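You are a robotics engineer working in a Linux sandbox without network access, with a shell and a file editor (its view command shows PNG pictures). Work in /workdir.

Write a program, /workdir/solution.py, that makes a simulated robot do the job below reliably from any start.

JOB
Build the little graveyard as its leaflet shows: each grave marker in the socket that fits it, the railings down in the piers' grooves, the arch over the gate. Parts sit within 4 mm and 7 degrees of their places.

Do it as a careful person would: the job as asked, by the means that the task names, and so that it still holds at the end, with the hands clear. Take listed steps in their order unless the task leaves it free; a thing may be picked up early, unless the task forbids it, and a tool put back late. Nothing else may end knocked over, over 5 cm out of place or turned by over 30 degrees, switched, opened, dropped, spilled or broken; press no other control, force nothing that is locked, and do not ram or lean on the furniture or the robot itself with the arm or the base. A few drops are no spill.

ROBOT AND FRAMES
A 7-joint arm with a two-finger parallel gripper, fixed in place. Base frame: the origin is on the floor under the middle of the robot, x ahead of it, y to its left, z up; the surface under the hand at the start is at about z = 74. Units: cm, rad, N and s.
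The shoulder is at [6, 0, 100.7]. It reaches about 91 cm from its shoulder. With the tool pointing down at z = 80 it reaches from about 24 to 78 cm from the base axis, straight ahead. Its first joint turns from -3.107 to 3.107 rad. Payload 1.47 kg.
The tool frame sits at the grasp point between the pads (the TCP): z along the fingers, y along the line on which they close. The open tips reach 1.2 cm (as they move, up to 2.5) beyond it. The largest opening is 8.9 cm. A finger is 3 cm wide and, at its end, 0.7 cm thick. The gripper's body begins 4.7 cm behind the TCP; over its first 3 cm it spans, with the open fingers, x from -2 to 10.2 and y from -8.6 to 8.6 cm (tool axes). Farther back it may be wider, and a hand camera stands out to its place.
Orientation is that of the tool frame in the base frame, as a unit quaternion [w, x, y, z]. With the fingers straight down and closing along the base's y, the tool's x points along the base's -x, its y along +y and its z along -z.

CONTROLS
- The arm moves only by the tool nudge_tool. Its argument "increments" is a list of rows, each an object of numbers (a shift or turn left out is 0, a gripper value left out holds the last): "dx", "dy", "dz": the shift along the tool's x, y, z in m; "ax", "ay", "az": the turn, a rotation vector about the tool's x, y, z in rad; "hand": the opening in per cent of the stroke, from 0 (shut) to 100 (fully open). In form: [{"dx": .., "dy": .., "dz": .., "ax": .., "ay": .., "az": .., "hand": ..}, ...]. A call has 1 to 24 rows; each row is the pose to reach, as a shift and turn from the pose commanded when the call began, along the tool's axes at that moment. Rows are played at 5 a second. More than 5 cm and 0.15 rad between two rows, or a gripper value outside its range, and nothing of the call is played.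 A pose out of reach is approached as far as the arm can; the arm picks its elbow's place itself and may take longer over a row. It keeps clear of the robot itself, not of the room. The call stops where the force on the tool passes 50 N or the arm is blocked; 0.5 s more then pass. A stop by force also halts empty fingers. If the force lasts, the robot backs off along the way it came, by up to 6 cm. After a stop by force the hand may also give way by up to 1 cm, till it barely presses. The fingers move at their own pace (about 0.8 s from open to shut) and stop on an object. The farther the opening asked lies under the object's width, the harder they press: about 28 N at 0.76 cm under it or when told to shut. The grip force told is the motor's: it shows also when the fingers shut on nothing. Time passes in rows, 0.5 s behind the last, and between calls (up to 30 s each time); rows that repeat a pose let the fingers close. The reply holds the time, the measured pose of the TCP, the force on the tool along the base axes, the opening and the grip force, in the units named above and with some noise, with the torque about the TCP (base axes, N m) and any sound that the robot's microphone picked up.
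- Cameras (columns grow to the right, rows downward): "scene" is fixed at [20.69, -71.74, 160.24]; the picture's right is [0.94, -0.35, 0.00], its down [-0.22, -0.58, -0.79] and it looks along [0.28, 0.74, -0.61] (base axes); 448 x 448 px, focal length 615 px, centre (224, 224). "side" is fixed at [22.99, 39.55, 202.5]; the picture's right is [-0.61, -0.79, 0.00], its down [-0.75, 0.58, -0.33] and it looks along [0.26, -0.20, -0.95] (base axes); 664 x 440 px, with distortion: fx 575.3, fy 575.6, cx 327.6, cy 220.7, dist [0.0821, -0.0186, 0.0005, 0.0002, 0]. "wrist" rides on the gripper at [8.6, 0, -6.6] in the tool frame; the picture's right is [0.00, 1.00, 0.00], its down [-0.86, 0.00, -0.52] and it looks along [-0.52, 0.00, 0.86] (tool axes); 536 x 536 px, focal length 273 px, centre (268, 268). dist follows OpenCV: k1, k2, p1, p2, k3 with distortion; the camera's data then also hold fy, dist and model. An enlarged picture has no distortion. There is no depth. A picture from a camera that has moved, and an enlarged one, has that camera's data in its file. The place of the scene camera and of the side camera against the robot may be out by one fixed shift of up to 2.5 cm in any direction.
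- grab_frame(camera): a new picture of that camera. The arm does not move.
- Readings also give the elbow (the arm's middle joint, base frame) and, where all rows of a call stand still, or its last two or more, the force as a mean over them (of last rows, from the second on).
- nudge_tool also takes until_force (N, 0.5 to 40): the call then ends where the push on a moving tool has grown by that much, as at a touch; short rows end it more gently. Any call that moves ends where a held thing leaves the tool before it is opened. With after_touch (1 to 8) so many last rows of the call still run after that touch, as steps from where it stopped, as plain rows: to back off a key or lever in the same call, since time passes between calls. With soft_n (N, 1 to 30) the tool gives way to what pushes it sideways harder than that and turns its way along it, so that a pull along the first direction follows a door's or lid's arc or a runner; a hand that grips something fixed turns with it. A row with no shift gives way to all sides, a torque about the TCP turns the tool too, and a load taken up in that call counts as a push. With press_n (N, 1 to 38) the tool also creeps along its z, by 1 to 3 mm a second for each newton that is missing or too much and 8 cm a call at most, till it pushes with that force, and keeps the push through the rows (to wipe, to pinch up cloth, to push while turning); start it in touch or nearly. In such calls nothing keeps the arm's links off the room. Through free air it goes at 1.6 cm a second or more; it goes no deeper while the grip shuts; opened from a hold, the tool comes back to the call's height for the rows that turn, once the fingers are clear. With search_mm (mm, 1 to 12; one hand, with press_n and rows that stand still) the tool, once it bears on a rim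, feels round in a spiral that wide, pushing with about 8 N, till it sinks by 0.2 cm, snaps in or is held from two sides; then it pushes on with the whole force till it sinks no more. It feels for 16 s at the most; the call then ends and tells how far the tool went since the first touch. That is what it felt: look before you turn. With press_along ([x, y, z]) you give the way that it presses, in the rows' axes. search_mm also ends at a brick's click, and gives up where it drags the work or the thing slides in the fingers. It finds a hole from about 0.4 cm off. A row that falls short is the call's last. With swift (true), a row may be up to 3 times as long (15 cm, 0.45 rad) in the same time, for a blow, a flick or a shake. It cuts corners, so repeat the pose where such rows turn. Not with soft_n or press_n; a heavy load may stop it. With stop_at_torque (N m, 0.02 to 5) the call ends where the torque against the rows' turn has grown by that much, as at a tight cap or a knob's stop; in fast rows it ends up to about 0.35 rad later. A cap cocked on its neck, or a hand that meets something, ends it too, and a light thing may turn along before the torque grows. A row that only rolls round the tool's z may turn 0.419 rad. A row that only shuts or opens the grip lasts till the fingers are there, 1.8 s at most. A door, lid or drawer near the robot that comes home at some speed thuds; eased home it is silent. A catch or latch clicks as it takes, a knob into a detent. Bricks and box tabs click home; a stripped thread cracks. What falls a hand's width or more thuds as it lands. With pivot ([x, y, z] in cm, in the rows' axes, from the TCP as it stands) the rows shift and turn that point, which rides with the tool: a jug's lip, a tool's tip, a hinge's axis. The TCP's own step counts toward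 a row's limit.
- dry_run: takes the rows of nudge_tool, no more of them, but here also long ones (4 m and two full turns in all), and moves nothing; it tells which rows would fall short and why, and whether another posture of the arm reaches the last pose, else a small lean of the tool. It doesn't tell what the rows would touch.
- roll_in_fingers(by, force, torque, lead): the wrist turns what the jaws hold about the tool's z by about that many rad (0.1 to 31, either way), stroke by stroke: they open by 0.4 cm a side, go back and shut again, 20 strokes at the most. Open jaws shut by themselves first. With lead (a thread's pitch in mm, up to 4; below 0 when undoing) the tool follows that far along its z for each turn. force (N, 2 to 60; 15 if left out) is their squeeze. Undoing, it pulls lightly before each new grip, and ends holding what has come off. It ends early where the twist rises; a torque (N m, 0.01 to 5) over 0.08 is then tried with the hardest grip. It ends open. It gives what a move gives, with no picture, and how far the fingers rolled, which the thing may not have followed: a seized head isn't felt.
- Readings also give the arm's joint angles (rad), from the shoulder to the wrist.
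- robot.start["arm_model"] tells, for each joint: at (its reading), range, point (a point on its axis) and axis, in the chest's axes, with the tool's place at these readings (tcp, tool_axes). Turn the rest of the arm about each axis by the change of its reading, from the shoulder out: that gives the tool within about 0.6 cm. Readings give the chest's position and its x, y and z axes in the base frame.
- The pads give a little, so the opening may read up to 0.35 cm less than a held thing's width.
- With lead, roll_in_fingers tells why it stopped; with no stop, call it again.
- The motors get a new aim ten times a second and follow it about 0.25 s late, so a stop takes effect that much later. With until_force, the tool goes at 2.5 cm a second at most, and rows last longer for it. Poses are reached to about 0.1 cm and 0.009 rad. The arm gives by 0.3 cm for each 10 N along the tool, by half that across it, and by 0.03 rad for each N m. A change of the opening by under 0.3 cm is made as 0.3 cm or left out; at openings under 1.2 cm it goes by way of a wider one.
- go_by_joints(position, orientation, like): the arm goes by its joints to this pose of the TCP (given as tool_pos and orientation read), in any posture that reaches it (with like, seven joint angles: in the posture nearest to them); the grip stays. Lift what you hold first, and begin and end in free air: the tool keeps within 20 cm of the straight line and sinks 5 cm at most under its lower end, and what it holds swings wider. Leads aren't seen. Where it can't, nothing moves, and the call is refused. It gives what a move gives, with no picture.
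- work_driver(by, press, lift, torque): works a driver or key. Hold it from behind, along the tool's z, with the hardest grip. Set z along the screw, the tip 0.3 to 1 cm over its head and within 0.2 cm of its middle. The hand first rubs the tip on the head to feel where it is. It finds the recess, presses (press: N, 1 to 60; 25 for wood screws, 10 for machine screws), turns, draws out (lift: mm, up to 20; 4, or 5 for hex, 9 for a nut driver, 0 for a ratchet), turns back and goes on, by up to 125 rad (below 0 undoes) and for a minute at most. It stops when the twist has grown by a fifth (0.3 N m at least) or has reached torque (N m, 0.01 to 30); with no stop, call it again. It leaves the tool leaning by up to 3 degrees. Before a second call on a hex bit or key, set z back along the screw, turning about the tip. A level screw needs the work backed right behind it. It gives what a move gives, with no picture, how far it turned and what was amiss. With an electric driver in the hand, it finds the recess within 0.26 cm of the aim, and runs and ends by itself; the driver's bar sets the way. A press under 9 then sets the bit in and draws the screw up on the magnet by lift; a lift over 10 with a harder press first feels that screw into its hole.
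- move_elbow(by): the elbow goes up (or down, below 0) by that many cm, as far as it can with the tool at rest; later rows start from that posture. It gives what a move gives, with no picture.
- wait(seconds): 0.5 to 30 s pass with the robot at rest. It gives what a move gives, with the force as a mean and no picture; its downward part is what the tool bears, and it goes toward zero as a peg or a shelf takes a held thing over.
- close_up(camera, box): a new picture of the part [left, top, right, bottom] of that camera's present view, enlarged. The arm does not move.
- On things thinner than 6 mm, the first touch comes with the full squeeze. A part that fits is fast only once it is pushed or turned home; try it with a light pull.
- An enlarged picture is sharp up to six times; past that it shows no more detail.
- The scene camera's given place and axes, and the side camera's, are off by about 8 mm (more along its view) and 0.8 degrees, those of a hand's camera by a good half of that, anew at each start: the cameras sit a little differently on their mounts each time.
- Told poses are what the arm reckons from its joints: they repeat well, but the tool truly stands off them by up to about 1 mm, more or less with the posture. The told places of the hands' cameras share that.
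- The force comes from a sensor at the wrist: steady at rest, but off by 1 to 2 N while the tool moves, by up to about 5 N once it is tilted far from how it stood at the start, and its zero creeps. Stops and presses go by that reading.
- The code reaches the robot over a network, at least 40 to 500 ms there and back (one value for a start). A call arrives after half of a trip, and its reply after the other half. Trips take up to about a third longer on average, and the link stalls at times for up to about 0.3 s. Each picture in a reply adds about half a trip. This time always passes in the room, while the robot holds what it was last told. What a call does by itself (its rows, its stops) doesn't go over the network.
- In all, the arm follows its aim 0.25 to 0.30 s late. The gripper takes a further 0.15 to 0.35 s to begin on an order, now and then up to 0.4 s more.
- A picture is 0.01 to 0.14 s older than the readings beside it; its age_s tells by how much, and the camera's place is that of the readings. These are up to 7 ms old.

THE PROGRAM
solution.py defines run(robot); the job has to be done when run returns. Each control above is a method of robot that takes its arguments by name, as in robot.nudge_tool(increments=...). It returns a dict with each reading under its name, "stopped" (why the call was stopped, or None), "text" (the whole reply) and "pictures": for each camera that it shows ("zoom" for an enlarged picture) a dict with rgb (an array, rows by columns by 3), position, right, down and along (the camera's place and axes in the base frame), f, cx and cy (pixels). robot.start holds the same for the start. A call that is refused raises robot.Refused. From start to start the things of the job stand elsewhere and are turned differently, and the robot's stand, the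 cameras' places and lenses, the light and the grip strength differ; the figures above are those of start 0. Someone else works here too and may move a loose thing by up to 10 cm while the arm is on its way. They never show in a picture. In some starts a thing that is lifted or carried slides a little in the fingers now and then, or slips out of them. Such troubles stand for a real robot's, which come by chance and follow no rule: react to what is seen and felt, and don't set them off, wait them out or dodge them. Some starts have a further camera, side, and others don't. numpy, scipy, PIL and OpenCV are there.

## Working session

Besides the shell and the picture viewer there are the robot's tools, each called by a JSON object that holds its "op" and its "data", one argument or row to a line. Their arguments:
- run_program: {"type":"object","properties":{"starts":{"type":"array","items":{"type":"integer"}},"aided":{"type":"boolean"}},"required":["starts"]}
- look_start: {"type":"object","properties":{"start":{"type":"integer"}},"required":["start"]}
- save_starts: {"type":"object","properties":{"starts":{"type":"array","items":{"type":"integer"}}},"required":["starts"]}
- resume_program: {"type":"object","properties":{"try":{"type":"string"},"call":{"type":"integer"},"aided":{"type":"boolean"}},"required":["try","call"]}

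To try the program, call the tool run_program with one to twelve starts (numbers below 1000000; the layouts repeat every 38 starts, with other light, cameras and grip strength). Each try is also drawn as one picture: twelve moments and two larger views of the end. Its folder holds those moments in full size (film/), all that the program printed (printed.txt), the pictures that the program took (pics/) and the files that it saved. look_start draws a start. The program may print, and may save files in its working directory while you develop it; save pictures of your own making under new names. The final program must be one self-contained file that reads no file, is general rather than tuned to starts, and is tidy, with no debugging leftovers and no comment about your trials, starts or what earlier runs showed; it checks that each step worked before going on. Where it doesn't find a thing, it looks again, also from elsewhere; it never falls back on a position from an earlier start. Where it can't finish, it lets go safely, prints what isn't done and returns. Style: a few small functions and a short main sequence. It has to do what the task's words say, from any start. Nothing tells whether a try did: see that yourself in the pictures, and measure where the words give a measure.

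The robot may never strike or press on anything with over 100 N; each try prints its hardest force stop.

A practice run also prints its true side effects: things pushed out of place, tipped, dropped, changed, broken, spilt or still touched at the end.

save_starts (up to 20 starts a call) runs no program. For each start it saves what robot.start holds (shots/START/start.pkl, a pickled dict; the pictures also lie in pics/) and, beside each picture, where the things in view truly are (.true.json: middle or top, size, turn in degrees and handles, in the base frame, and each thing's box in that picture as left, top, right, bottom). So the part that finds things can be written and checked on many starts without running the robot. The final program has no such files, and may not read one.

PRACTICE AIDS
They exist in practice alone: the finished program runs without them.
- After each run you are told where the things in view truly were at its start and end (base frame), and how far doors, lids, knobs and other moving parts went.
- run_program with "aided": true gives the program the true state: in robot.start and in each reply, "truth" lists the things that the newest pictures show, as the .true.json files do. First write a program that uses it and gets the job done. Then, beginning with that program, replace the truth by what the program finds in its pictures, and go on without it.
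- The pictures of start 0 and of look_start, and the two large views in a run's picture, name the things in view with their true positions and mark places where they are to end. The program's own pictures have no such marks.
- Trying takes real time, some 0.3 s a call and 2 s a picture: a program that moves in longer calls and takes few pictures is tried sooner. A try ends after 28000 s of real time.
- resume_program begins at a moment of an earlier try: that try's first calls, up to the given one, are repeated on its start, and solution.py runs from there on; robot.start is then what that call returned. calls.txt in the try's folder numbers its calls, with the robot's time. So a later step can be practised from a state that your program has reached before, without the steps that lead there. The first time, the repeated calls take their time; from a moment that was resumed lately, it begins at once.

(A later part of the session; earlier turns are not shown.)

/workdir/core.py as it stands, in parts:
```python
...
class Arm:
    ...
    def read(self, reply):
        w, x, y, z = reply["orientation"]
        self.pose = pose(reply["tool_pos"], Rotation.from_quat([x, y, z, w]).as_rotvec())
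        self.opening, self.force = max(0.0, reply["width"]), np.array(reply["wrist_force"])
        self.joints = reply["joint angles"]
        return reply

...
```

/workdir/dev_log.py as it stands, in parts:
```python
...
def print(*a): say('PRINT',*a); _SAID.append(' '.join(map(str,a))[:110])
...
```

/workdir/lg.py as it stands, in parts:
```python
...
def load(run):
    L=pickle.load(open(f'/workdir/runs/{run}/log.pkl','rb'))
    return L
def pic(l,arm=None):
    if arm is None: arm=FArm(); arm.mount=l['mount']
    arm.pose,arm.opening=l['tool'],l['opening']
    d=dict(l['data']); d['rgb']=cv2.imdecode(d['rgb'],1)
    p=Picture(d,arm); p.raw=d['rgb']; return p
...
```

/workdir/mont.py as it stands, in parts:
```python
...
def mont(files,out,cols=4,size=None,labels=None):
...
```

```bash
cd /workdir && cat src/f_plan.py src/g_find.py src/h_work.py
```

```text
# ---------------------------------------------------------------- planning

TILTS = np.radians([0, -12, 12, -25, 25, -45, 45, -60, 60])
LEANS = np.radians([0, -10, 10, -20, 20])
PAD_SPOTS = [(0.0, 1.0), (-0.9, 0.55), (0.9, 0.55)]


@dataclass
class Plan:
    hold: np.ndarray    # the tool's pose in the frame of the held part
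    width: float
    lean: float         # by so much the closing fingers tip the part
    goal: np.ndarray

    @property
    def opening(self):
        return min(STROKE, self.width + 1.4 + 5 * abs(self.lean))

    def pick_pose(self, part):
        pads = pose((tip_reach(self.width) - 1) * UP)
        return part.pose @ self.hold @ pads @ pose(turn=(self.lean, 0, 0)) @ inv(pads)


def grasps(kind):
    """Yields each way to hold a part: the tool's pose in its frame, the width, and a cost."""
    for rank, (direction, width, point) in enumerate(kind.grips):
        for flip, tilt, (aside, depth) in product((0, np.pi), TILTS, PAD_SPOTS):
            frame = pose(point, (direction - ACROSS + flip) * UP) @ pose(turn=(0, tilt, 0)) @ DOWN
            cost = 0.2 * rank * (kind is not OBELISK) + 2 * abs(tilt) + 0.6 * abs(aside)
            yield frame @ pose((aside, 0, depth - tip_reach(width))), width, cost


def way_out(scene, tool, held=None):
    """Poses from tool up to the carrying height: along the fingers, or straight up with a held part."""
    lowest = tool[2, 3] - 2.5 if held is None else held.corners[:, 2].min()
    tops = [scene.ground.pose[2, 3] + 9.3] + [part.corners[:, 2].max() for part in scene.parts if scene.built(part)]
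    rise = max(3.0, max(tops) + 1.7 - lowest)
    direction = UP if held else -tool[:3, 2] / max(-tool[2, 2], 0.7)
    return [within_reach(pose(height * direction) @ tool) for height in np.linspace(0, rise, int(rise / 1.5) + 2)]


def clearance(movers, obstacles):
    return min(mover.gap(obstacle) for mover in movers for obstacle in obstacles)


def room(scene, part, place, tool, plan):
    """The least clearance on the ways to and from tool, with the part standing at place and with it held."""
    others, held = scene.things(part), Thing(part.shape, tool @ inv(plan.hold))
    loose = [other for other in scene.parts if other is not part and not scene.built(other)]
    least = 1.0
    for empty, loaded in zip_longest(way_out(scene, tool), way_out(scene, tool, held)):
        if empty is not None:
            least = min(least, clearance([hand_at(empty, plan.opening)], [Thing(part.shape, place), *others]))
        if loaded is not None:
            least = min(least, clearance([hand_at(loaded, plan.width)], others),
                        clearance([Thing(part.shape, loaded @ inv(plan.hold))], [others[3], *loose]) + 0.3)
        if least < 0.2:
            break
    return least


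def strain(tool):
    """A cost for nearing the limits of the arm."""
    lean, roll = lean_and_roll(tool)
    if spare_reach(tool) < 0.8 or abs(roll) > 2.75 or norm(lean) > 0.95:
        return np.inf
    return 0.2 * max(0, 2.5 - spare_reach(tool)) + max(0, abs(roll) - 2.0) + max(0, norm(lean) - 0.5)


def plans(scene, part, goals):
    """Yields the ways to bring the part to one of the goals, the best first."""
    turns = [upright(0, 0, 0, 2 * np.pi * k / part.kind.symmetry) for k in range(part.kind.symmetry)]
    leans = LEANS[:1] if scene.holds(part) else LEANS
    queue = []
    for (hold, width, cost), lean in product(grasps(part.kind), leans):
        cost += 4 * abs(lean) + strain(Plan(hold, width, lean, None).pick_pose(part))
        for goal, turn in product(goals if cost < np.inf else [], turns):
            queue.append((cost + strain(goal @ turn @ hold), len(queue), False, Plan(hold, width, lean, goal @ turn)))
    queue = sorted(entry for entry in queue if entry[0] < np.inf)
    while queue:
        cost, number, checked, plan = heapq.heappop(queue)
        if checked:
            yield plan
            continue
        least = room(scene, part, part.pose, plan.pick_pose(part), plan)
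        if least > 0.2:
            least = min(least, room(scene, part, plan.goal, plan.goal @ plan.hold, replace(plan, lean=0)))
        if least > 0.2:
            heapq.heappush(queue, (cost + 4 * max(0, 0.65 - least), number, True, plan))


# ---------------------------------------------------------------- finding the ground and the parts

GROUND_HEIGHT = 74 - TABLE_TOP
CORNER, CELL, CELLS = np.array([-42, -28, TABLE_TOP + 0.2]), 0.4, (210, 128, 26)
CALIBRATION = [(32, -1.6, (0, 0, 0)), (32, 0, (0, 0, 0)), (32, 1.6, (0, 0, 0)),
               (24, 1.6, (0.3, -0.2, 0)), (24, 0, (0, -0.3, 0)), (24, -1.6, (0.3, 0, 0))]


def grass_patch(picture):
    """The largest patch of grass colour: its pose as the ground's, its two sides and its tints."""
    red, blue, _ = np.moveaxis(picture.tints, -1, 0)
    mask = ((red < 0.02) & (blue < -0.25) & (red - blue > 0.1)).astype(np.uint8)
    mask = cv2.morphologyEx(mask, cv2.MORPH_OPEN, np.ones((5, 5)))
    patches = cv2.findContours(mask, cv2.RETR_EXTERNAL, cv2.CHAIN_APPROX_SIMPLE)[0]
    if not patches:
        raise Trouble("no grass shows")
    rays, eye = picture.rays(max(patches, key=cv2.contourArea)[:, 0]), picture.pose[:3, 3]
    points = eye + rays * (GROUND_HEIGHT - eye[2]) / np.minimum(rays[:, 2:], -0.2)
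    middle, sides, angle = cv2.minAreaRect(points[:, :2].astype(np.float32))
    yaw = np.radians(angle + 90 * (sides[0] < sides[1]))
    return upright(*middle, GROUND_HEIGHT, yaw), sorted(sides), np.median(picture.tints[mask > 0], axis=0)


def spot_ground(arm, direction):
    """Looks for the ground in that direction from the robot; returns the scene."""
    target = np.array([56 * np.cos(direction), 56 * np.sin(direction), GROUND_HEIGHT])
    for distance in (44, 36):
        arm.unwind(viewpoint(target, distance, 0), STROKE)
        picture = arm.look()
        place, sides, grass = grass_patch(picture)
        target = place[:3, 3]
    if not np.allclose(sides, (16, 26), rtol=0.2):
        raise Trouble("the ground does not show")
    ways = [Thing(GROUND, place @ upright(0, 0, 0, yaw)) for yaw in (0, np.pi)]
    moves = grid(x=(1, 0.1), y=(1, 0.1), z=(2, 0.5), c=(0.03, 0.015))
    return Scene(max(ways, key=lambda way: scan(way, [picture], [], place, moves, 0.1)), grass)


def calibrate(arm, ground):
    """Measures the ground from all sides, and with it where the camera sits on the hand."""
    pictures, rows, seen = [], [], []
    for view in CALIBRATION:
        arm.move(viewpoint(ground.pose[:3, 3], *view))
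        picture, copy = arm.look(ground.corners), replace(ground)
        scan(copy, [picture], [], ground.pose, grid(x=(2.8, 0.2), y=(2.8, 0.2), z=(1.2, 0.4)), 0.15)
        fit([copy], [picture], [], ground.pose, (1, 1, 1, 0.01, 0.01, 0.03), 0.4)
        pictures.append(picture)
        rows.append(np.c_[np.eye(3), -picture.pose[:3, :3]])
        seen.append(copy.pose[:3, 3] - ground.pose[:3, 3])
    shifts = np.linalg.lstsq(np.vstack(rows), np.concatenate(seen), rcond=None)[0]
    ground.pose, arm.mount = pose(shifts[:3]) @ ground.pose, arm.mount @ pose(shifts[3:])
    for reach in (0.8, 0.2):
        share = fit([ground], pictures, [], ground.pose, (1, 1, 1, 1e-4, 1e-4, 0.05), reach, (0.5,) * 3 + (0.01,) * 3)
    if share < 0.65:
        raise Trouble("the ground could not be measured")


def coloured(scene, kind, pictures, points, others):
    """For each point, the share of the pictures that show it in the kind's colour."""
    low, high = np.transpose(kind.colour) + scene.grass
    votes, views = np.zeros(len(points)), np.full(len(points), 0.5)
    for picture in pictures:
        shown = picture.shows(points, others)
        u, v = picture.project(points[shown]).round().astype(int).T
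        votes[shown] += ((picture.tints[v, u] > low) & (picture.tints[v, u] < high)).all(1)
        views += shown
    return votes / views


def colour_field(scene, kind, pictures):
    """For each cell of the space over the table, how much it stands out in the kind's colour."""
    points = apply(scene.ground.pose, CORNER + CELL * np.indices(CELLS).reshape(3, -1).T)
    field = coloured(scene, kind, pictures, points, None)
    likely = field > 0.3
    chunks = np.array_split(points[likely], 1 + likely.sum() // 20000)
    field[likely] = np.concatenate([coloured(scene, kind, pictures, chunk, scene.things()) for chunk in chunks])
    field = field.reshape(CELLS)
    return np.maximum(0, field - ndimage.uniform_filter(field, (25, 25, 1)))


def resting_poses(kind, slopes):
    """Yields the poses in which a part rests at the origin, standing or lying, on those slopes."""
    for side, slope in product((-UP, *kind.sides), slopes):
        lie = pose(turn=slope) @ pose(turn=Rotation.align_vectors([-UP], [side])[0].as_rotvec())
        lie = pose((*-apply(lie, kind.shape.centre)[:2], -apply(lie, kind.shape.corners)[:, 2].min())) @ lie
        for yaw in np.arange(0, 2 * np.pi / (kind.symmetry if side[2] == -1 else 1) - 0.01, np.pi / 12):
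            yield upright(0, 0, 0, yaw) @ lie


def guesses(scene, kind, field, slopes):
    """Poses in which a part fills cells of its colour and leaves those round it empty, the best first."""
    spots = CORNER[:2] + CELL * np.argwhere(ndimage.maximum_filter(field.max(2), 3) > 0.45)
    spots, found, kept = np.c_[spots, floor_at(*spots.T)], [], []
    for lie in resting_poses(kind, slopes):
        index = (spots[:, None, None] + apply(lie, kind.shape.probes) - CORNER) / CELL
        inside, outside = ndimage.map_coordinates(field, index.T, order=0).mean(0)
        found += [(outside[i] - inside[i], scene.at(*spots[i]) @ lie) for i in np.argsort(outside - inside)[:30]]
    for flaw, place in sorted(found, key=lambda entry: entry[0]):
        apart = np.array([abs(apply(place - other, kind.shape.corners)).max() for other in kept])
        if flaw < -0.15 and len(kept) < 20 and (apart > 1.5).all():
            kept.append(place)
    return kept


def measure(scene, part, pictures, searches, spread):
    """Fits a part to the pictures; tells from 0 to 1 how well its outline and its colour show."""
    others = scene.things(part)
    share = lay(part, pictures, others, pose(part.centre), searches, spread, 0.09)
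    inside, outside = [coloured(scene, part.kind, pictures, points, others).mean()
                       for points in apply(part.pose, part.shape.probes)]
    return share * min(1.0, (inside - outside) / 0.35)


def admit(scene, kind, places, pictures, searches, spread, least):
    """Adds to the scene the lacking parts of a kind that show near those places."""
    for place in places:
        part = Part(kind.shape, place, kind)
        if not scene.lacks(kind):
            break
        if all(norm(part.centre - other.centre) > 1 for other in scene.parts):
            if measure(scene, part, pictures, searches, spread) > least:
                scene.parts.append(part)


def recognise(scene, pictures):
    """Finds the parts: first where they belong or last were, then anywhere by their colour."""
    before, scene.parts = scene.parts, []
    for kind in KINDS:
        places = scene.places(kind) + scene.holders(kind)
        places += [part.pose for part in before if part.kind is kind]
        admit(scene, kind, places, pictures, [grid(), raised(grid(z=(0.7, 0.1)), 1.1)],
              (0.1, 0.1, 0.05, 0.02, 0.02, 0.03), 0.35)
    for kind in filter(scene.lacks, KINDS):
        field = colour_field(scene, kind, pictures)
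        admit(scene, kind, guesses(scene, kind, field, [(0, 0, 0)]), pictures,
              [grid(x=(0.8, 0.2), y=(0.8, 0.2), c=(0.3, 0.06))], (0.3, 0.3, 0.1, 0.02, 0.02, 0.1), 0.52)


def survey(arm, scene):
    """Looks over the table from several sides, and from more while a part is lacking."""
    pictures = []
    for y, rolls in ((3, (-1.5, 0, 1.5)), (-14, (-0.8, 0.8)), (14, (-2.2, 2.2))):
        for number, x in enumerate((-21, 0, 21)):
            for roll in rolls[::1 - number % 2 * 2]:
                arm.travel(viewpoint(scene.at(x, y, BOARD_TOP)[:3, 3], 35, roll), opening=STROKE)
                pictures.append(arm.look())
        recognise(scene, pictures)
        if not any(map(scene.lacks, KINDS)):
            break


def find_ground(arm):
    for direction in (0, 0.5, -0.5, 1.1, -1.1, 0):
        try:
            scene = spot_ground(arm, direction)
            calibrate(arm, scene.ground)
            return scene
        except Trouble as trouble:
            print(trouble)
    raise Trouble("the graveyard's ground was not found")


# ---------------------------------------------------------------- the work

ROUNDS = 10
PECKS = (0, 0, 0.08, -0.08, 0.16, -0.16, 0.25, -0.25)


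def confirm(arm, scene, part, slack):
    """Measures a resting part in a new picture; it may be off by slack."""
    pictures, spread = [arm.look(part.corners, 1 + slack)], (0.3, 0.3, 0.02, 0.004, 0.004, 0.05)
    moves = grid(x=(slack, slack / 8), y=(slack, slack / 8), c=(slack / 4, slack / 16))
    if lay(part, pictures, scene.things(part), pose(part.centre), [moves], spread, 0.04) < 0.5:
        raise Trouble(f"the {part.kind.name} is not where it was")


def pick(arm, scene, part, plan):
    arm.travel(way_out(scene, arm.pose)[-1], way_out(scene, plan.pick_pose(part))[-1], opening=plan.opening)
    confirm(arm, scene, part, 0.4)
    way = way_out(scene, plan.pick_pose(part))
    arm.move(way[-1])
    if arm.feel(*way[::-1], step=0.5):
        raise Trouble(f"the fingers met something at the {part.kind.name}")
    confirm(arm, scene, part, 0.2)
    arm.move(plan.pick_pose(part))
    arm.grip(0)
    if abs(arm.opening + 0.1 - plan.width) > 0.3:
        raise Trouble(f"the {part.kind.name} was not gripped")
    part.pose = arm.pose @ inv(plan.hold)
    arm.move(*way_out(scene, arm.aimed, part))


def sight(arm, scene, part, plan):
    """Measures how the part sits in the fingers, where it may have slid down and turned; returns the picture."""
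    part.pose = arm.pose @ inv(plan.hold)
    picture = arm.look(part.corners, 1.5)
    pads = arm.pose @ pose((tip_reach(plan.width) - 1) * UP, (0, np.arctan2(-arm.pose[2, 0], -arm.pose[2, 2]), 0))
    slides, spread = raised(grid(z=(1, 0.05), b=(0.2, 0.015)), 0.5), (0.03, 0.04, 0.1, 0.006, 0.01, 0.01)
    if lay(part, [picture], scene.things(part), pads, [grid(), slides], spread, 0.06) < 0.4:
        raise Trouble(f"the {part.kind.name} does not show in the fingers")
    plan.hold = inv(part.pose) @ picture.tool
    return picture


def aim(scene, part, plan, picture):
    """The part's goal as it shows in the picture, free of the arm's own error."""
    site = [Thing(thing.shape, thing.pose) for thing in (scene.ground, *filter(scene.built, scene.parts))]
    fit(site, [picture], [part, *site], plan.goal, (0.1, 0.1, 0.01, 1e-4, 1e-4, 5e-4), 0.15)
    return site[0].pose @ inv(scene.ground.pose) @ plan.goal


def lower(arm, plan, goal, height, force, step):
    """Lowers the held part till it is that high over goal or is stopped; returns how high it then is."""
    arm.feel(raised(goal, height) @ plan.hold, force=force, step=step)
    if arm.opening < plan.width - 0.35:
        raise Trouble("the part left the fingers")
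    return (arm.pose @ inv(plan.hold) - goal)[2, 3]


def enter(arm, scene, part, plan, entry, goal):
    """Leads the part into the guide that it meets at that height; returns its goal as last seen."""
    force = 12 if plan.width > 0.8 else 6
    for peck in PECKS:
        lower(arm, plan, goal, entry + 0.4, 5, 0.5)
        if entry == part.kind.entries[0] or part.kind is RAILING:
            goal = aim(scene, part, plan, sight(arm, scene, part, plan))
        shifted = pose(peck * unit(arm.pose[:3, 0] * (1, 1, 0))) @ goal
        lower(arm, plan, shifted, entry + 0.3, 5, 0.1)
        if lower(arm, plan, shifted, entry - 0.9, force, 0.1) < entry - 0.5:
            return shifted
    raise Trouble(f"the {part.kind.name} does not go in")


def put(arm, scene, part, plan):
    arm.travel(way_out(scene, plan.goal @ plan.hold, Thing(part.shape, plan.goal))[-1])
    sight(arm, scene, part, plan)
    goal = plan.goal
    for entry in part.kind.entries:
        goal = enter(arm, scene, part, plan, entry, goal)
    if part.kind.entries[-1] > 2:
        lower(arm, plan, goal, 0.5, 10, 0.3)
    lower(arm, plan, goal, -0.7, 10, 0.1)
    arm.grip(plan.width + 1.0)
    part.pose = plan.goal
    arm.move(*way_out(scene, arm.aimed))
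    check_seat(arm, scene, part, plan.goal)


def check_seat(arm, scene, part, goal):
    pictures, spread = [arm.look(part.corners, 2)], (0.05, 0.05, 0.03, 0.01, 0.01, 0.02)
    beside = grid(x=(0.2, 0.05), y=(0.2, 0.05))
    above = raised(grid(x=(0.1, 0.05), y=(0.1, 0.05), z=(0.7, 0.05)), 1.1)
    if lay(part, pictures, scene.things(part), goal, [beside, above], spread, 0.04) < 0.45 or not part.sits_at(goal, 0.35):
        raise Trouble(f"the {part.kind.name} does not sit in its place")
    part.pose = goal


def due(scene):
    """The kinds of the first step of the leaflet that is not done."""
    steps = ([kind for kind in step if scene.free(scene.places(kind))] for step in STEPS)
    return next(filter(None, steps), [])


def advance(arm, scene):
    """Builds in one of the parts that are due."""
    for part in [part for part in scene.parts if part.kind in due(scene) and not scene.built(part)]:
        for plan in plans(scene, part, scene.free(scene.places(part.kind))):
            pick(arm, scene, part, plan)
            return put(arm, scene, part, plan)
    raise Trouble("no part that is due can be taken")


def let_go(arm, scene):
    arm.grip(min(STROKE, arm.opening + 1))
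    arm.move(*way_out(scene, arm.pose))


def build(arm, scene):
    for _ in range(ROUNDS):
        try:
            survey(arm, scene)
            if not due(scene):
                return
            while due(scene):
                advance(arm, scene)
        except Trouble as trouble:
            print(trouble)
            let_go(arm, scene)
    raise Trouble("these parts are not in place: " + ", ".join(kind.name for kind in due(scene)))


def run(robot):
    arm = Arm(robot)
    try:
        build(arm, find_ground(arm))
    except Trouble as trouble:
        print("Not done:", trouble)
```

```bash
cd /workdir && cat f2.py dev_log.py dev_drop.py lg.py t20.py
```

```text
def jitter(shape, size, count):
    """Random poses in a shape's frame that move it by about size; the first leaves it be."""
    extent = np.ptp(shape.corners, axis=0) / 2
    moves = RANDOM.normal(0, size, (count, 6)) * (np.arange(count) > 0)[:, None]
    return pose(shape.centre) @ pose(moves[:, :3], moves[:, 3:] * 1.3 / np.sqrt(extent @ extent - extent ** 2)) @ pose(-shape.centre)

def coloured(scene, kind, pictures, points, others):
    low, high = np.transpose(kind.colour) + scene.grass
    votes, views = np.zeros(len(points)), np.zeros(len(points))
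    for picture in pictures:
        shown = picture.shows(points, others)
        u, v = picture.project(points[shown]).round().astype(int).T
        votes[shown] += ((picture.tints[v, u] > low) & (picture.tints[v, u] < high)).all(1)
        views += shown
    return votes / np.maximum(views, 3.5)
core.coloured=coloured

def spots(field):
    peaks = ndimage.gaussian_filter(field ** 2, 2)
    peaks -= ndimage.gaussian_filter(peaks, (8, 8, 0))
    cells = np.argwhere(peaks == ndimage.maximum_filter(peaks, (13, 13, 51)))
    return CORNER + CELL * cells[np.argsort(-peaks[*cells.T])[:NS]]
NS=8
def guesses(scene, kind, field, spot):
    """Poses in which a part fills cells of its colour and leaves those round it empty, the best first."""
    shape=kind.shape
    def merit(places):
        cells = (apply(places, shape.probes.reshape(-1, 3)) - CORNER) / CELL
        inside, outside = np.split(ndimage.map_coordinates(field, cells.T, order=1), 2)
        return inside.mean(0) - outside.mean(0)

    places = pose(RANDOM.normal(spot, 1.3, (10000, 3)), Rotation.random(10000, RANDOM).as_rotvec()) @ pose(-shape.centre)
    places = places[np.argsort(-merit(places))[:80]]
    for size in (0.8, 0.5, 0.3, 0.2):
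        tries = places[:, None] @ jitter(shape, size, 100)
        places = np.array([moved[merit(moved).argmax()] for moved in tries])
    kept = []
    m=merit(places)
    for place,mm in zip(places[np.argsort(-m)],np.sort(m)[::-1]):
        part = Part(shape, scene.ground.pose @ place, kind); part.m=mm
        if len(kept)<NK and not any(same(part,other) for other in kept): kept.append(part)
    return kept
NK=24
def same(a,b):
    return min(abs(a.corners-apply(b.pose@upright(0,0,0,2*np.pi*k/a.kind.symmetry),a.shape.corners)).max() for k in range(a.kind.symmetry))<1.0
def refine(scene,parts,pictures):
    others=scene.things(); kind=parts[0].kind
    for size, keep in ((0.4, 16), (0.25, 8), (0.12, 4)):
        scores = [scan(part, pictures, others, part.pose, jitter(kind.shape, size, 800), 0.6 * size) for part in parts]
        parts = [parts[i] for i in np.argsort(scores)[::-1][:keep]]
    scores=[measure(scene, part, pictures, [grid()], (0.2,0.2,0.2,.06,.06,.06)) for part in parts]
    return [(scores[i],parts[i]) for i in np.argsort(scores)[::-1]]


import os, pickle, time, inspect, builtins
np.set_printoptions(suppress=True,linewidth=200)
_N=[0]; _fit=fit; _LOG=[]; _TR=[None]; _OUT=open('log.txt','w'); _T0=time.time()
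_NAMES={'grave cross':CROSS,'pointed obelisk':OBELISK,'round headstone':HEADSTONE,'tall gate pier':TALL_PIER,'short corner pier':SHORT_PIER,'fence railing':RAILING,'graveyard gate':GATE,'gate arch':ARCH}
def say(*a): builtins.print(*a,file=_OUT,flush=True)
_SAID=[]
def print(*a): say('PRINT',*a); _SAID.append(' '.join(map(str,a))[:110])
def _true(part):
    T=[t for t in (_TR[0] or []) if _NAMES.get(t['name']) is part.kind]
    if not T: return ''
    t=min(T,key=lambda t:norm(np.array(t['centre'])-part.centre))
    return f"| true-est {(np.array(t['centre'])-part.centre).round(2)} tilt {t.get('tilt')} est {np.degrees(np.arccos(np.clip(part.pose[2,2],-1,1))):.1f} yaw {(t['yaw']-np.degrees(np.arctan2(part.pose[1,0],part.pose[0,0]))+30)%60-30:.0f}"
def fit(things,pictures,others,frame,spread,*a,**k):
    who=inspect.stack()[1].function
    if who=='lay': who=inspect.stack()[2].function
    before=things[0].pose.copy()
    r=_fit(things,pictures,others,frame,spread,*a,**k)
    d=inv(frame)@things[0].pose@inv(before)@frame
    name=things[0].kind.name if isinstance(things[0],Part) else 'site'
    if who!='measure' or r>.4: say(f'   fit p{len(_LOG)-1} {who} {name} share {r:.2f} d {d[:3,3].round(2)} {np.degrees(turn_of(d)).round(1)} at {things[0].pose[:3,3].round(2)}',_true(things[0]) if name!='site' and who!='measure' else '')
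    if who!='measure': _LOG[-1].setdefault('fits',[]).append((who,name,before,things[0].pose.copy(),r,[(o.kind.name,o.pose) for o in others if isinstance(o,Part)]))
    return r
_pinit=Picture.__init__
def _pi(self,data,arm):
    _pinit(self,data,arm)
    _LOG.append(dict(tool=arm.pose,opening=arm.opening,mount=arm.mount,who=[f.function for f in inspect.stack()[2:6]],t=arm.t,truth=_TR[0],data={k:(cv2.imencode('.png',v)[1] if k=='rgb' else v) for k,v in data.items()}))
Picture.__init__=_pi
_nudge=Arm.nudge
def _nu(self,goals,step,opening=None,rest=0,**o):
    r=_nudge(self,goals,step,opening,rest,**o)
    e=(self.pose-goals[-1])[:3,3]
    say(f'  t{self.t:.0f} c{_N[0]} {inspect.stack()[2].function} op {opening} uf {o.get("until_force")} -> {self.pose[:3,3].round(2)} err {e.round(2)} rot {np.degrees(norm(turn_of(inv(self.pose)@goals[-1]))):.1f} F {self.force.round(1)} w {self.opening:.2f} q3 {self.joints[2]:.2f} q7 {self.joints[6]:.2f}','TOUCH' if r and 'as much as was asked' in r else r or '',self.snd)
    return r
Arm.nudge=_nu
_read=Arm.read
def _re(self,reply):
    self.t=reply.get('t',0); self.snd=reply.get('heard','')
    return _read(self,reply)
Arm.read=_re
_sight=sight
def sight(arm,scene,part,plan):
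    h=plan.hold.copy()
    try: return _sight(arm,scene,part,plan)
    finally:
        d=inv(h)@plan.hold
        say('   slide',(-d[:3,3]).round(2),np.degrees(-turn_of(d)).round(1),_true(part))
        if norm(d[:3,3])>.15: _SAID.append(f'slide {part.kind.name} {(-d[:3,3]).round(1)} {np.degrees(-turn_of(d)).round()}')
_lower=lower
def lower(arm,plan,goal,height,force,step):
    h=_lower(arm,plan,goal,height,force,step); say(f'   lower to {height:.2f} got {h:.2f}')
    if h>height+.4 and height>-.5: _SAID.append(f'rim{h:.1f}')
    return h
_pick=pick
def pick(arm,scene,part,plan):
    say('==',part.kind.name,part.pose[:3,3].round(1),'w',plan.width,'lean',round(plan.lean,2),'tilt',np.degrees(np.arccos(np.clip(-plan.hold[2,2],-1,1))).round(),'goal',plan.goal[:3,3].round(1),'call',_N[0])
    _SAID.append(part.kind.name[:3].upper())
    return _pick(arm,scene,part,plan)
_recognise=recognise
def recognise(scene,pictures):
    _LOG[-1]['scene']=(scene.ground.pose,scene.grass,len(pictures),[(p.kind.name,p.pose) for p in scene.parts])
    _recognise(scene,pictures)
    for p in scene.parts: say('  FOUND',p.kind.name,p.centre.round(2),'up',p.pose[2,:3].round(2),'built' if scene.built(p) else '',_true(p))
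    _SAID.append(f'survey:{len(scene.parts)}/{sum(map(scene.built,scene.parts))}')
class _Robot:
    def __init__(s,r): s.r=r; s.start=r.start; s.Refused=r.Refused
    def __getattr__(s,n):
        def f(**k):
            _N[0]+=1
            r=getattr(s.r,n)(**k)
            if r.get('truth') and r.get('pictures'): _TR[0]=r['truth']
            return r
        return f
_run=run
def run(robot):
    try: _run(_Robot(robot))
    except Exception:
        import traceback; say(traceback.format_exc()); _SAID.append('CRASH '+traceback.format_exc()[-300:])
    pickle.dump(_LOG,open('log.pkl','wb')); builtins.print('; '.join(_SAID),f'[{time.time()-_T0:.0f}s]')


def _drop(arm,scene,part,plan,rng):
    """practice only: let go of the held part somewhere on its way"""
    top=way_out(scene, plan.goal @ plan.hold, Thing(part.shape, plan.goal))[-1]
    if rng.random()<.4:
        arm.move(pose((*rng.normal(0,.4,2),-rng.uniform(0,5)),(0,0,0))@arm.aimed@pose(turn=rng.normal(0,.05,3)))
        arm.grip(plan.width+1.5)
    else:
        way=path(arm.aimed,top,3.5); n=rng.integers(len(way))
        poses=way[:n+4]; rows=arm.rows(poses)[:24]
        for r in rows[max(0,min(n,20)-1):]: r['hand']=float(min(100,100*(plan.width+1.5)/STROKE))
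        arm.read(arm.robot.nudge_tool(increments=rows)); arm.aimed=arm.pose
        arm.grip(plan.width+1.5)
def build(arm,scene):
    rng=np.random.default_rng(int(abs(scene.grass).sum()*1e6))
    for tries in range(3):
        try: survey(arm,scene); break
        except Trouble as t: print(t)
    first=rng.choice([0,0,3,5,7,7]); n=0
    home={p:p.pose for p in scene.parts}; dropped=[]
    while due(scene) and len(dropped)<4:
        part=[p for p in scene.parts if p.kind in due(scene) and not scene.built(p)][0]
        plan=next(plans(scene,part,scene.free(scene.places(part.kind))))
        try:
            pick(arm,scene,part,plan)
            if n<first: put(arm,scene,part,plan)
            else: _drop(arm,scene,part,plan,rng); dropped.append(part)
        except Trouble as t:
            print(t); dropped.append(part); let_go(arm,scene)
        part.pose=plan.goal; n+=1
    for p in dropped: p.pose=home[p]
    arm.move(way_out(scene,arm.pose)[-1])
    print('DROPPED at call',_N[0])
    pics=[]
    for number, x in enumerate((-21, 0, 21)):
        for roll in (-1.5,0,1.5)[::1 - number % 2 * 2]:
            arm.travel(viewpoint(scene.at(x, 3, BOARD_TOP)[:3, 3], 35, roll), opening=STROKE); pics.append(arm.look())
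    _LOG[-1]['scene']=(scene.ground.pose,scene.grass,9,[(p.kind.name,p.pose) for p in scene.parts]); _LOG[-1]['final']=True
    T={}
    for l in _LOG[-9:]:
        for t in l['truth']: T[tuple(t['centre'])]=t
    for t in T.values():
        k=_NAMES.get(t['name'])
        if k and not any(norm(p.centre-t['centre'])<.5 and p.kind is k for p in scene.parts):
            print(k.name,t['centre'],t['tilt'])
            c=np.array(t['centre'])+rng.normal(0,.5,3)
            for roll in (-2.1,-.7,.7,2.1):
                arm.travel(viewpoint(c,30,roll)); arm.look(c[None],7); _LOG[-1]['close']=t
import pickle,cv2,numpy as np
import core
from core import *
np.set_printoptions(suppress=True,linewidth=170)
class FArm:
    def __init__(s): s.mount=None
def load(run):
    L=pickle.load(open(f'/workdir/runs/{run}/log.pkl','rb'))
    return L
def pic(l,arm=None):
    if arm is None: arm=FArm(); arm.mount=l['mount']
    arm.pose,arm.opening=l['tool'],l['opening']
    d=dict(l['data']); d['rgb']=cv2.imdecode(d['rgb'],1)
    p=Picture(d,arm); p.raw=d['rgb']; return p
def view(p,things=(),others=(),gamma=1.,k=2,r=1.):
    im=(255*(p.raw[...,::-1]/255.)**gamma).astype(np.uint8)
    im=cv2.resize(im,None,fx=k,fy=k,interpolation=cv2.INTER_CUBIC)
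    for t in things:
        pts,_=p.outline(t,others)
        for u,v in (p.project(pts)+.5)*k-.5: cv2.circle(im,(int(u*16),int(v*16)),int(16*r),(0,0,255),-1,cv2.LINE_AA,4)
    return im
from lg import *
import time,sys
exec(open(sys.argv[1]).read())
K={k.name:k for k in KINDS}
N={'grave cross':CROSS,'pointed obelisk':OBELISK,'round headstone':HEADSTONE,'tall gate pier':TALL_PIER,'short corner pier':SHORT_PIER,'fence railing':RAILING,'graveyard gate':GATE,'gate arch':ARCH}
D=pickle.load(open('v/drops.pkl','rb')); GT={}
for s in sys.argv[2:]:
    L=D['015_start'+s]; arm=FArm(); arm.mount=L[8]['mount']; P=[pic(l,arm) for l in L[:9]]
    g,grass,n,parts=L[8]['scene']; sc=Scene(Thing(GROUND,g),grass)
    T={}
    for l in L[:9]:
        for t in l['truth']:
            if t['name'] in N: T[tuple(t['centre'])]=t
    sc.parts=[p for p in (Part(K[n].shape,p,K[n]) for n,p in parts) if any(norm(p.centre-c)<.5 and N[t['name']] is p.kind for c,t in T.items())]
    for c,t in T.items():
        C=[pic(l,arm) for l in L if l.get('close',{}).get('centre')==t['centre']]
        if not C: continue
        k=N[t['name']]; out=f'{s} {k.name:10} {t["tilt"]:3}'
        for PP in (P,C):
            t0=time.time(); F=colour_field(sc,k,PP); S=spots(F); d=norm(apply(g,S)[:,:2]-c[:2],axis=1); i=d.argmin()
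            R=refine(sc,guesses(sc,k,F,S[i]),PP); sco,p=R[0]
            e=norm(p.centre-t['centre']); tilt=np.degrees(np.arccos(p.pose[2,2])); ok=e<.35 and abs(tilt-t['tilt'])<4
            alt=max([s_ for s_,q in R if not same(p,q)],default=0)
            out+=f" | spot {i} d {d[i]:.1f} {'ok ' if ok else 'BAD'} {sco:.2f} alt {alt:.2f} e {e:.2f} t {tilt:.0f} {time.time()-t0:.0f}s"
            if ok: GT[s,c]=(k.name,p.pose)
        print(out,flush=True)
pickle.dump(GT,open(f'/tmp/gt{sys.argv[2]}.pkl','wb'))
```

```bash
cd /workdir && cat t21.py t19.py mont.py; python -c "
import json;print(open('start0/pics/000_scene.json').read()[:300])"; ls shots | head -50 | tr '\n' ' '; python - <<'E'
import json,glob
f=sorted(glob.glob('/workdir/shots/*/pics/*scene*.true.json'))[0]
d=json.load(open(f))
for t in (d if isinstance(d,list) else d.get('things',d)): print(str(t)[:260])
E
```

```text
from lg import *
import time,sys
exec(open('f2.py').read())
K={k.name:k for k in KINDS}
D=pickle.load(open('v/drops.pkl','rb')); GT={**pickle.load(open('/tmp/gt20.pkl','rb')),**pickle.load(open('/tmp/gt26.pkl','rb'))}
R={}
GT['27',(52.5,-40.4,75.6)]=('cross',None)
for (s,c),(name,ps) in GT.items():
    L=D['015_start'+s]; arm=FArm(); arm.mount=L[8]['mount']
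    g,grass,n,parts=L[8]['scene']; sc=Scene(Thing(GROUND,g),grass); k=K[name]
    C=[pic(l,arm) for l in L if tuple(l.get('close',{}).get('centre',()))==c]
    if ps is None:
        G=[Part(k.shape,pose(c)@upright(0,0,0,a)@pose(turn=(np.pi/2,0,0))@pose(-k.shape.centre),k) for a in np.arange(0,6.28,.26)]
        Rr=refine(sc,G,C); p=max((q for _,q in Rr),key=lambda q:fit([q],C,[],q.pose,(.1,)*3+(.03,)*3)); ps=p.pose; print(p.centre,ps[2,2]); GT[s,c]=(name,ps)
    pts=apply(ps,k.shape.probes[0]); v=[]
    for p in C:
        u=p.project(pts[p.shows(pts,sc.things())]).round().astype(int); v.append(p.tints[u[:,1],u[:,0]]-grass)
    v=np.vstack(v); q=np.percentile(v,[10,50,90],axis=0).T.round(2)
    b=apply(g,np.c_[np.linspace(-30,30,100),np.full(100,9.5),np.full(100,-2.2)]); bv=[]
    for l in L[:9] if name=='cross' else []:
        p=pic(l,arm); u=p.project(b[p.shows(b,sc.things())]).round().astype(int); bv.append(p.tints[u[:,1],u[:,0]]-grass)
    if name in('cross','railing') or abs(ps[2,2])<.5: R.setdefault(name,[]).append(f"{s} {ps[2,2]:.1f} {q[0]} {q[1]} {q[2]}"+(f" board {np.percentile(np.vstack(bv),[10,50,90],axis=0).T.round(2).tolist()}" if bv else ''))
pickle.dump(GT,open('v/gt.pkl','wb'))
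for n,v in R.items(): print(n,K[n].colour); print('\n'.join(v))
from lg import *
import sys
K={k.name:k for k in KINDS}
N={'grave cross':CROSS,'pointed obelisk':OBELISK,'round headstone':HEADSTONE,'tall gate pier':TALL_PIER,'short corner pier':SHORT_PIER,'fence railing':RAILING,'graveyard gate':GATE,'gate arch':ARCH}
D=pickle.load(open('v/drops.pkl','rb')); from mont import mont; ims=[]; lab=[]
for a in sys.argv[1:]:
    s,kn=a.split(':'); k=K[kn.replace('_',' ')]
    L=D['015_start'+s]; arm=FArm(); arm.mount=L[8]['mount']; P=[pic(l,arm) for l in L[:9]]
    g,grass,n,parts=L[8]['scene']; sc=Scene(Thing(GROUND,g),grass)
    T={}
    for l in L[:9]:
        for t in l['truth']:
            if t['name'] in N: T[tuple(t['centre'])]=t
    sc.parts=[p for p in (Part(K[n].shape,p,K[n]) for n,p in parts) if any(norm(p.centre-c)<.5 and N[t['name']] is p.kind for c,t in T.items())]
    F=colour_field(sc,k,P)
    im=cv2.applyColorMap(cv2.resize((F.max(2).T[::-1]*255).clip(0,255).astype(np.uint8),None,fx=2.5,fy=2.5,interpolation=0),cv2.COLORMAP_INFERNO)
    for c,t in T.items():
        if N[t['name']] is k:
            u=(apply(inv(g),c)-CORNER)/CELL; cv2.circle(im,(int(u[0]*2.5),int((CELLS[1]-u[1])*2.5)),30,(0,255,0),1)
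    ims.append(im); lab.append(a)
mont(ims,'v/a.png',3,None,lab)
import sys,cv2,numpy as np
def mont(files,out,cols=4,size=None,labels=None):
    ims=[cv2.imread(f) if isinstance(f,str) else f for f in files]
    if size: ims=[cv2.resize(i,(size,int(size*i.shape[0]/i.shape[1])),interpolation=cv2.INTER_AREA if size<i.shape[1] else cv2.INTER_CUBIC) for i in ims]
    h=max(i.shape[0] for i in ims);w=max(i.shape[1] for i in ims)
    rows=(len(ims)+cols-1)//cols
    M=np.zeros((rows*h,cols*w,3),np.uint8)
    for k,i in enumerate(ims):
        r,c=divmod(k,cols);M[r*h:r*h+i.shape[0],c*w:c*w+i.shape[1]]=i
        if labels: cv2.putText(M,str(labels[k]),(c*w+4,r*h+18),0,0.6,(0,255,255),2)
    cv2.imwrite(out,M)
if __name__=='__main__':
    out,cols,size=sys.argv[1:4]
    fs=sys.argv[4:]
    mont(fs,out,int(cols),int(size) or None,[f.split('/')[-1][:-4] for f in fs])
{"position": [20.69, -71.74, 160.24], "right": [0.9364, -0.351, 0.0], "down": [-0.2156, -0.5753, -0.789], "along": [0.2769, 0.7388, -0.6144], "f": 615.4, "cx": 224.0, "cy": 224.0, "age_s": 0.03}
0 1 10 11 12 13 14 15 16 17 18 19 2 20 21 22 23 24 25 26 27 28 29 3 30 31 32 33 34 35 36 37 4 5 6 7 8 9 {'name': 'short corner pier', 'centre': [51.3, 37.5, 79.0], 'size': [2.0, 2.0, 8.2], 'yaw': -90.0, 'tilt': 0, 'foot_top_z': [74.9, 83.1], 'box': [173, 180, 186, 208]}
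{'name': 'tall gate pier', 'centre': [60.8, 45.5, 80.3], 'size': [2.0, 2.0, 10.9], 'yaw': 0.0, 'tilt': 0, 'foot_top_z': [74.9, 85.8], 'box': [201, 144, 213, 181]}
{'name': 'tall gate pier', 'centre': [60.3, -1.5, 80.3], 'size': [2.0, 2.0, 10.9], 'yaw': -90.0, 'tilt': 0, 'foot_top_z': [74.9, 85.8], 'box': [283, 270, 301, 314]}
{'name': 'short corner pier', 'centre': [51.8, 45.0, 79.0], 'size': [2.0, 2.0, 8.2], 'yaw': 0.0, 'tilt': 0, 'foot_top_z': [74.9, 83.1], 'box': [166, 163, 177, 190]}
{'name': 'fence railing', 'centre': [69.3, 38.5, 77.4], 'size': [6.5, 0.5, 5.0], 'yaw': -90.0, 'tilt': 0, 'foot_top_z': [74.9, 79.9], 'box': [245, 167, 258, 195]}
{'name': 'fence railing', 'centre': [69.3, 26.5, 77.4], 'size': [6.5, 0.5, 5.0], 'yaw': -90.0, 'tilt': 0, 'foot_top_z': [74.9, 79.9], 'box': [265, 193, 280, 224]}
{'name': 'graveyard gate', 'centre': [69.3, 15.5, 78.6], 'size': [4.7, 0.5, 7.4], 'yaw': -90.0, 'tilt': 0, 'foot_top_z': [74.9, 82.3], 'box': [288, 214, 302, 252]}
{'name': 'gate arch', 'centre': [73.1, 4.4, 78.0], 'size': [9.2, 2.0, 6.3], 'yaw': -152.0, 'tilt': 0, 'foot_top_z': [74.9, 81.2], 'box': [318, 250, 353, 292]}
{'name': 'round headstone', 'centre': [70.4, -12.2, 78.3], 'size': [3.6, 1.2, 6.8], 'yaw': -37.0, 'tilt': 0, 'foot_top_z': [74.9, 81.7], 'box': [358, 311, 382, 343]}
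{'name': 'pointed obelisk', 'centre': [73.1, 14.2, 79.8], 'size': [3.0, 2.6, 9.8], 'yaw': -176.0, 'tilt': 0, 'foot_top_z': [74.9, 84.7], 'box': [307, 211, 320, 250]}
{'name': 'grave cross', 'centre': [39.6, 6.1, 78.1], 'size': [4.0, 1.6, 8.2], 'yaw': 171.0, 'tilt': 0, 'foot_top_z': [74.0, 82.2], 'box': [158, 287, 181, 323]}
{'name': 'graveyard ground', 'centre': [55.8, 17.0, 76.2], 'size': [26.0, 16.0, 2.6], 'yaw': -90.0, 'tilt': 0, 'foot_top_z': [74.9, 77.5], 'box': [175, 208, 288, 310]}
{'name': 'little graveyard board', 'centre': [61.8, 17.0, 75.0], 'size': [66.0, 30.0, 2.1], 'yaw': -90.0, 'tilt': 0, 'foot_top_z': [74.0, 76.1], 'box': [147, 161, 410, 400]}
```

```bash
cd /workdir && cat > t22.py <<'E'
from lg import *
D=pickle.load(open('v/drops.pkl','rb'))
ims=[]
for s,L in D.items():
    seen={}
    for l in L:
        if 'close' in l: seen.setdefault(tuple(l['close']['centre']),[]).append(l)
    for c,ls in seen.items():
        l=ls[1]; im=cv2.imdecode(l['data']['rgb'],1)[...,::-1]
        im=cv2.resize(im,(200,200),interpolation=cv2.INTER_AREA).copy()
        cv2.putText(im,f"{s[-2:]} {l['close']['name'].split()[-1]} {l['close']['tilt']}",(2,12),0,.42,(255,255,255),1)
        ims.append(im)
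while len(ims)%9: ims.append(ims[0]*0)
cv2.imwrite('v/all_drops.png',np.vstack([np.hstack(ims[i:i+9]) for i in range(0,len(ims),9)]))
E
python t22.py
```

```text
(no output)
```

View /workdir/v/all_drops.png

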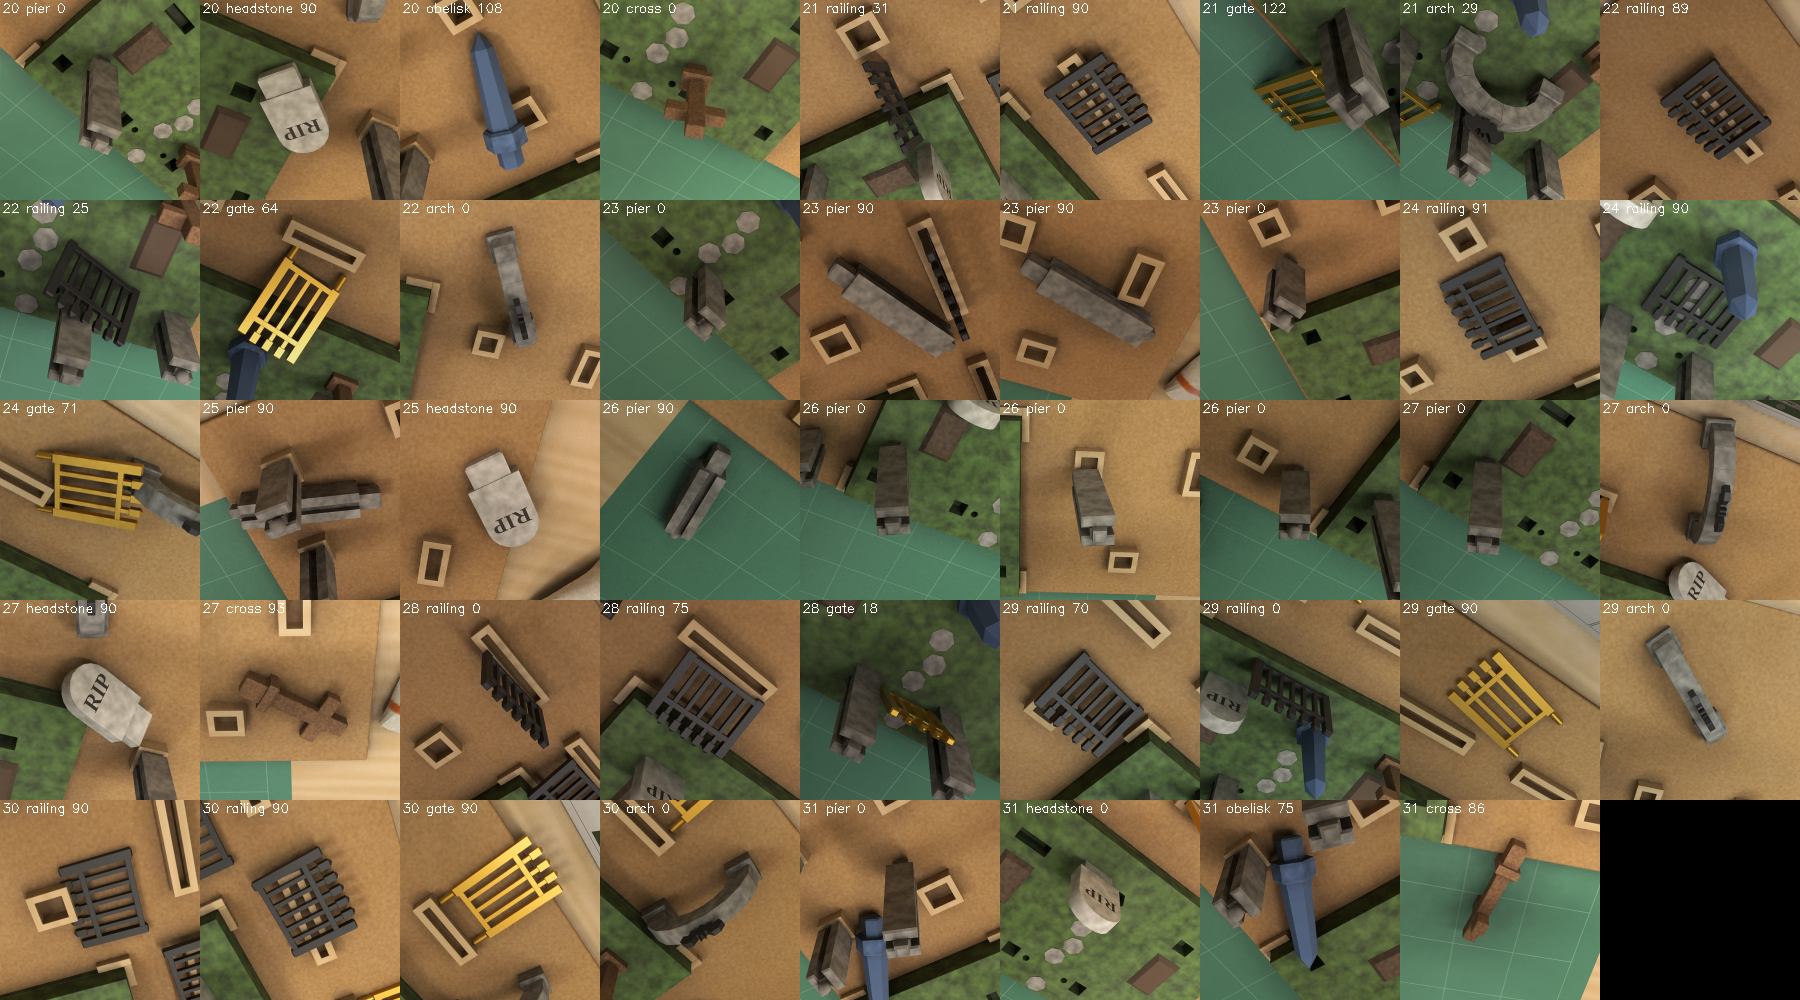

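```bash
cd /workdir && cat > t23.py <<'E'
from lg import *
from mont import mont
D=pickle.load(open('v/drops.pkl','rb'))
L=D['015_start27']; g,grass,n,parts=L[8]['scene']
C=[pic(l) for l in L if tuple(l.get('close',{}).get('centre',()))==(52.5,-40.4,75.6)]
ims=[]
for p in C[:2]+[pic(L[7])]:
    t=p.tints-grass
    ims.append(p.raw[...,::-1])
    for v,lo,hi in ((t[...,0],.3,.6),(t[...,1],-.1,.25),(t[...,2],-.6,.7),(t[...,0]+t[...,1],.35,.75)):
        ims.append(cv2.applyColorMap((np.clip((v-lo)/(hi-lo),0,1)*255).astype(np.uint8),cv2.COLORMAP_TURBO))
mont(ims,'v/a.png',5,330)
print(C[0].raw.shape)
E
python t23.py
```

```text
(536, 536, 3)
```

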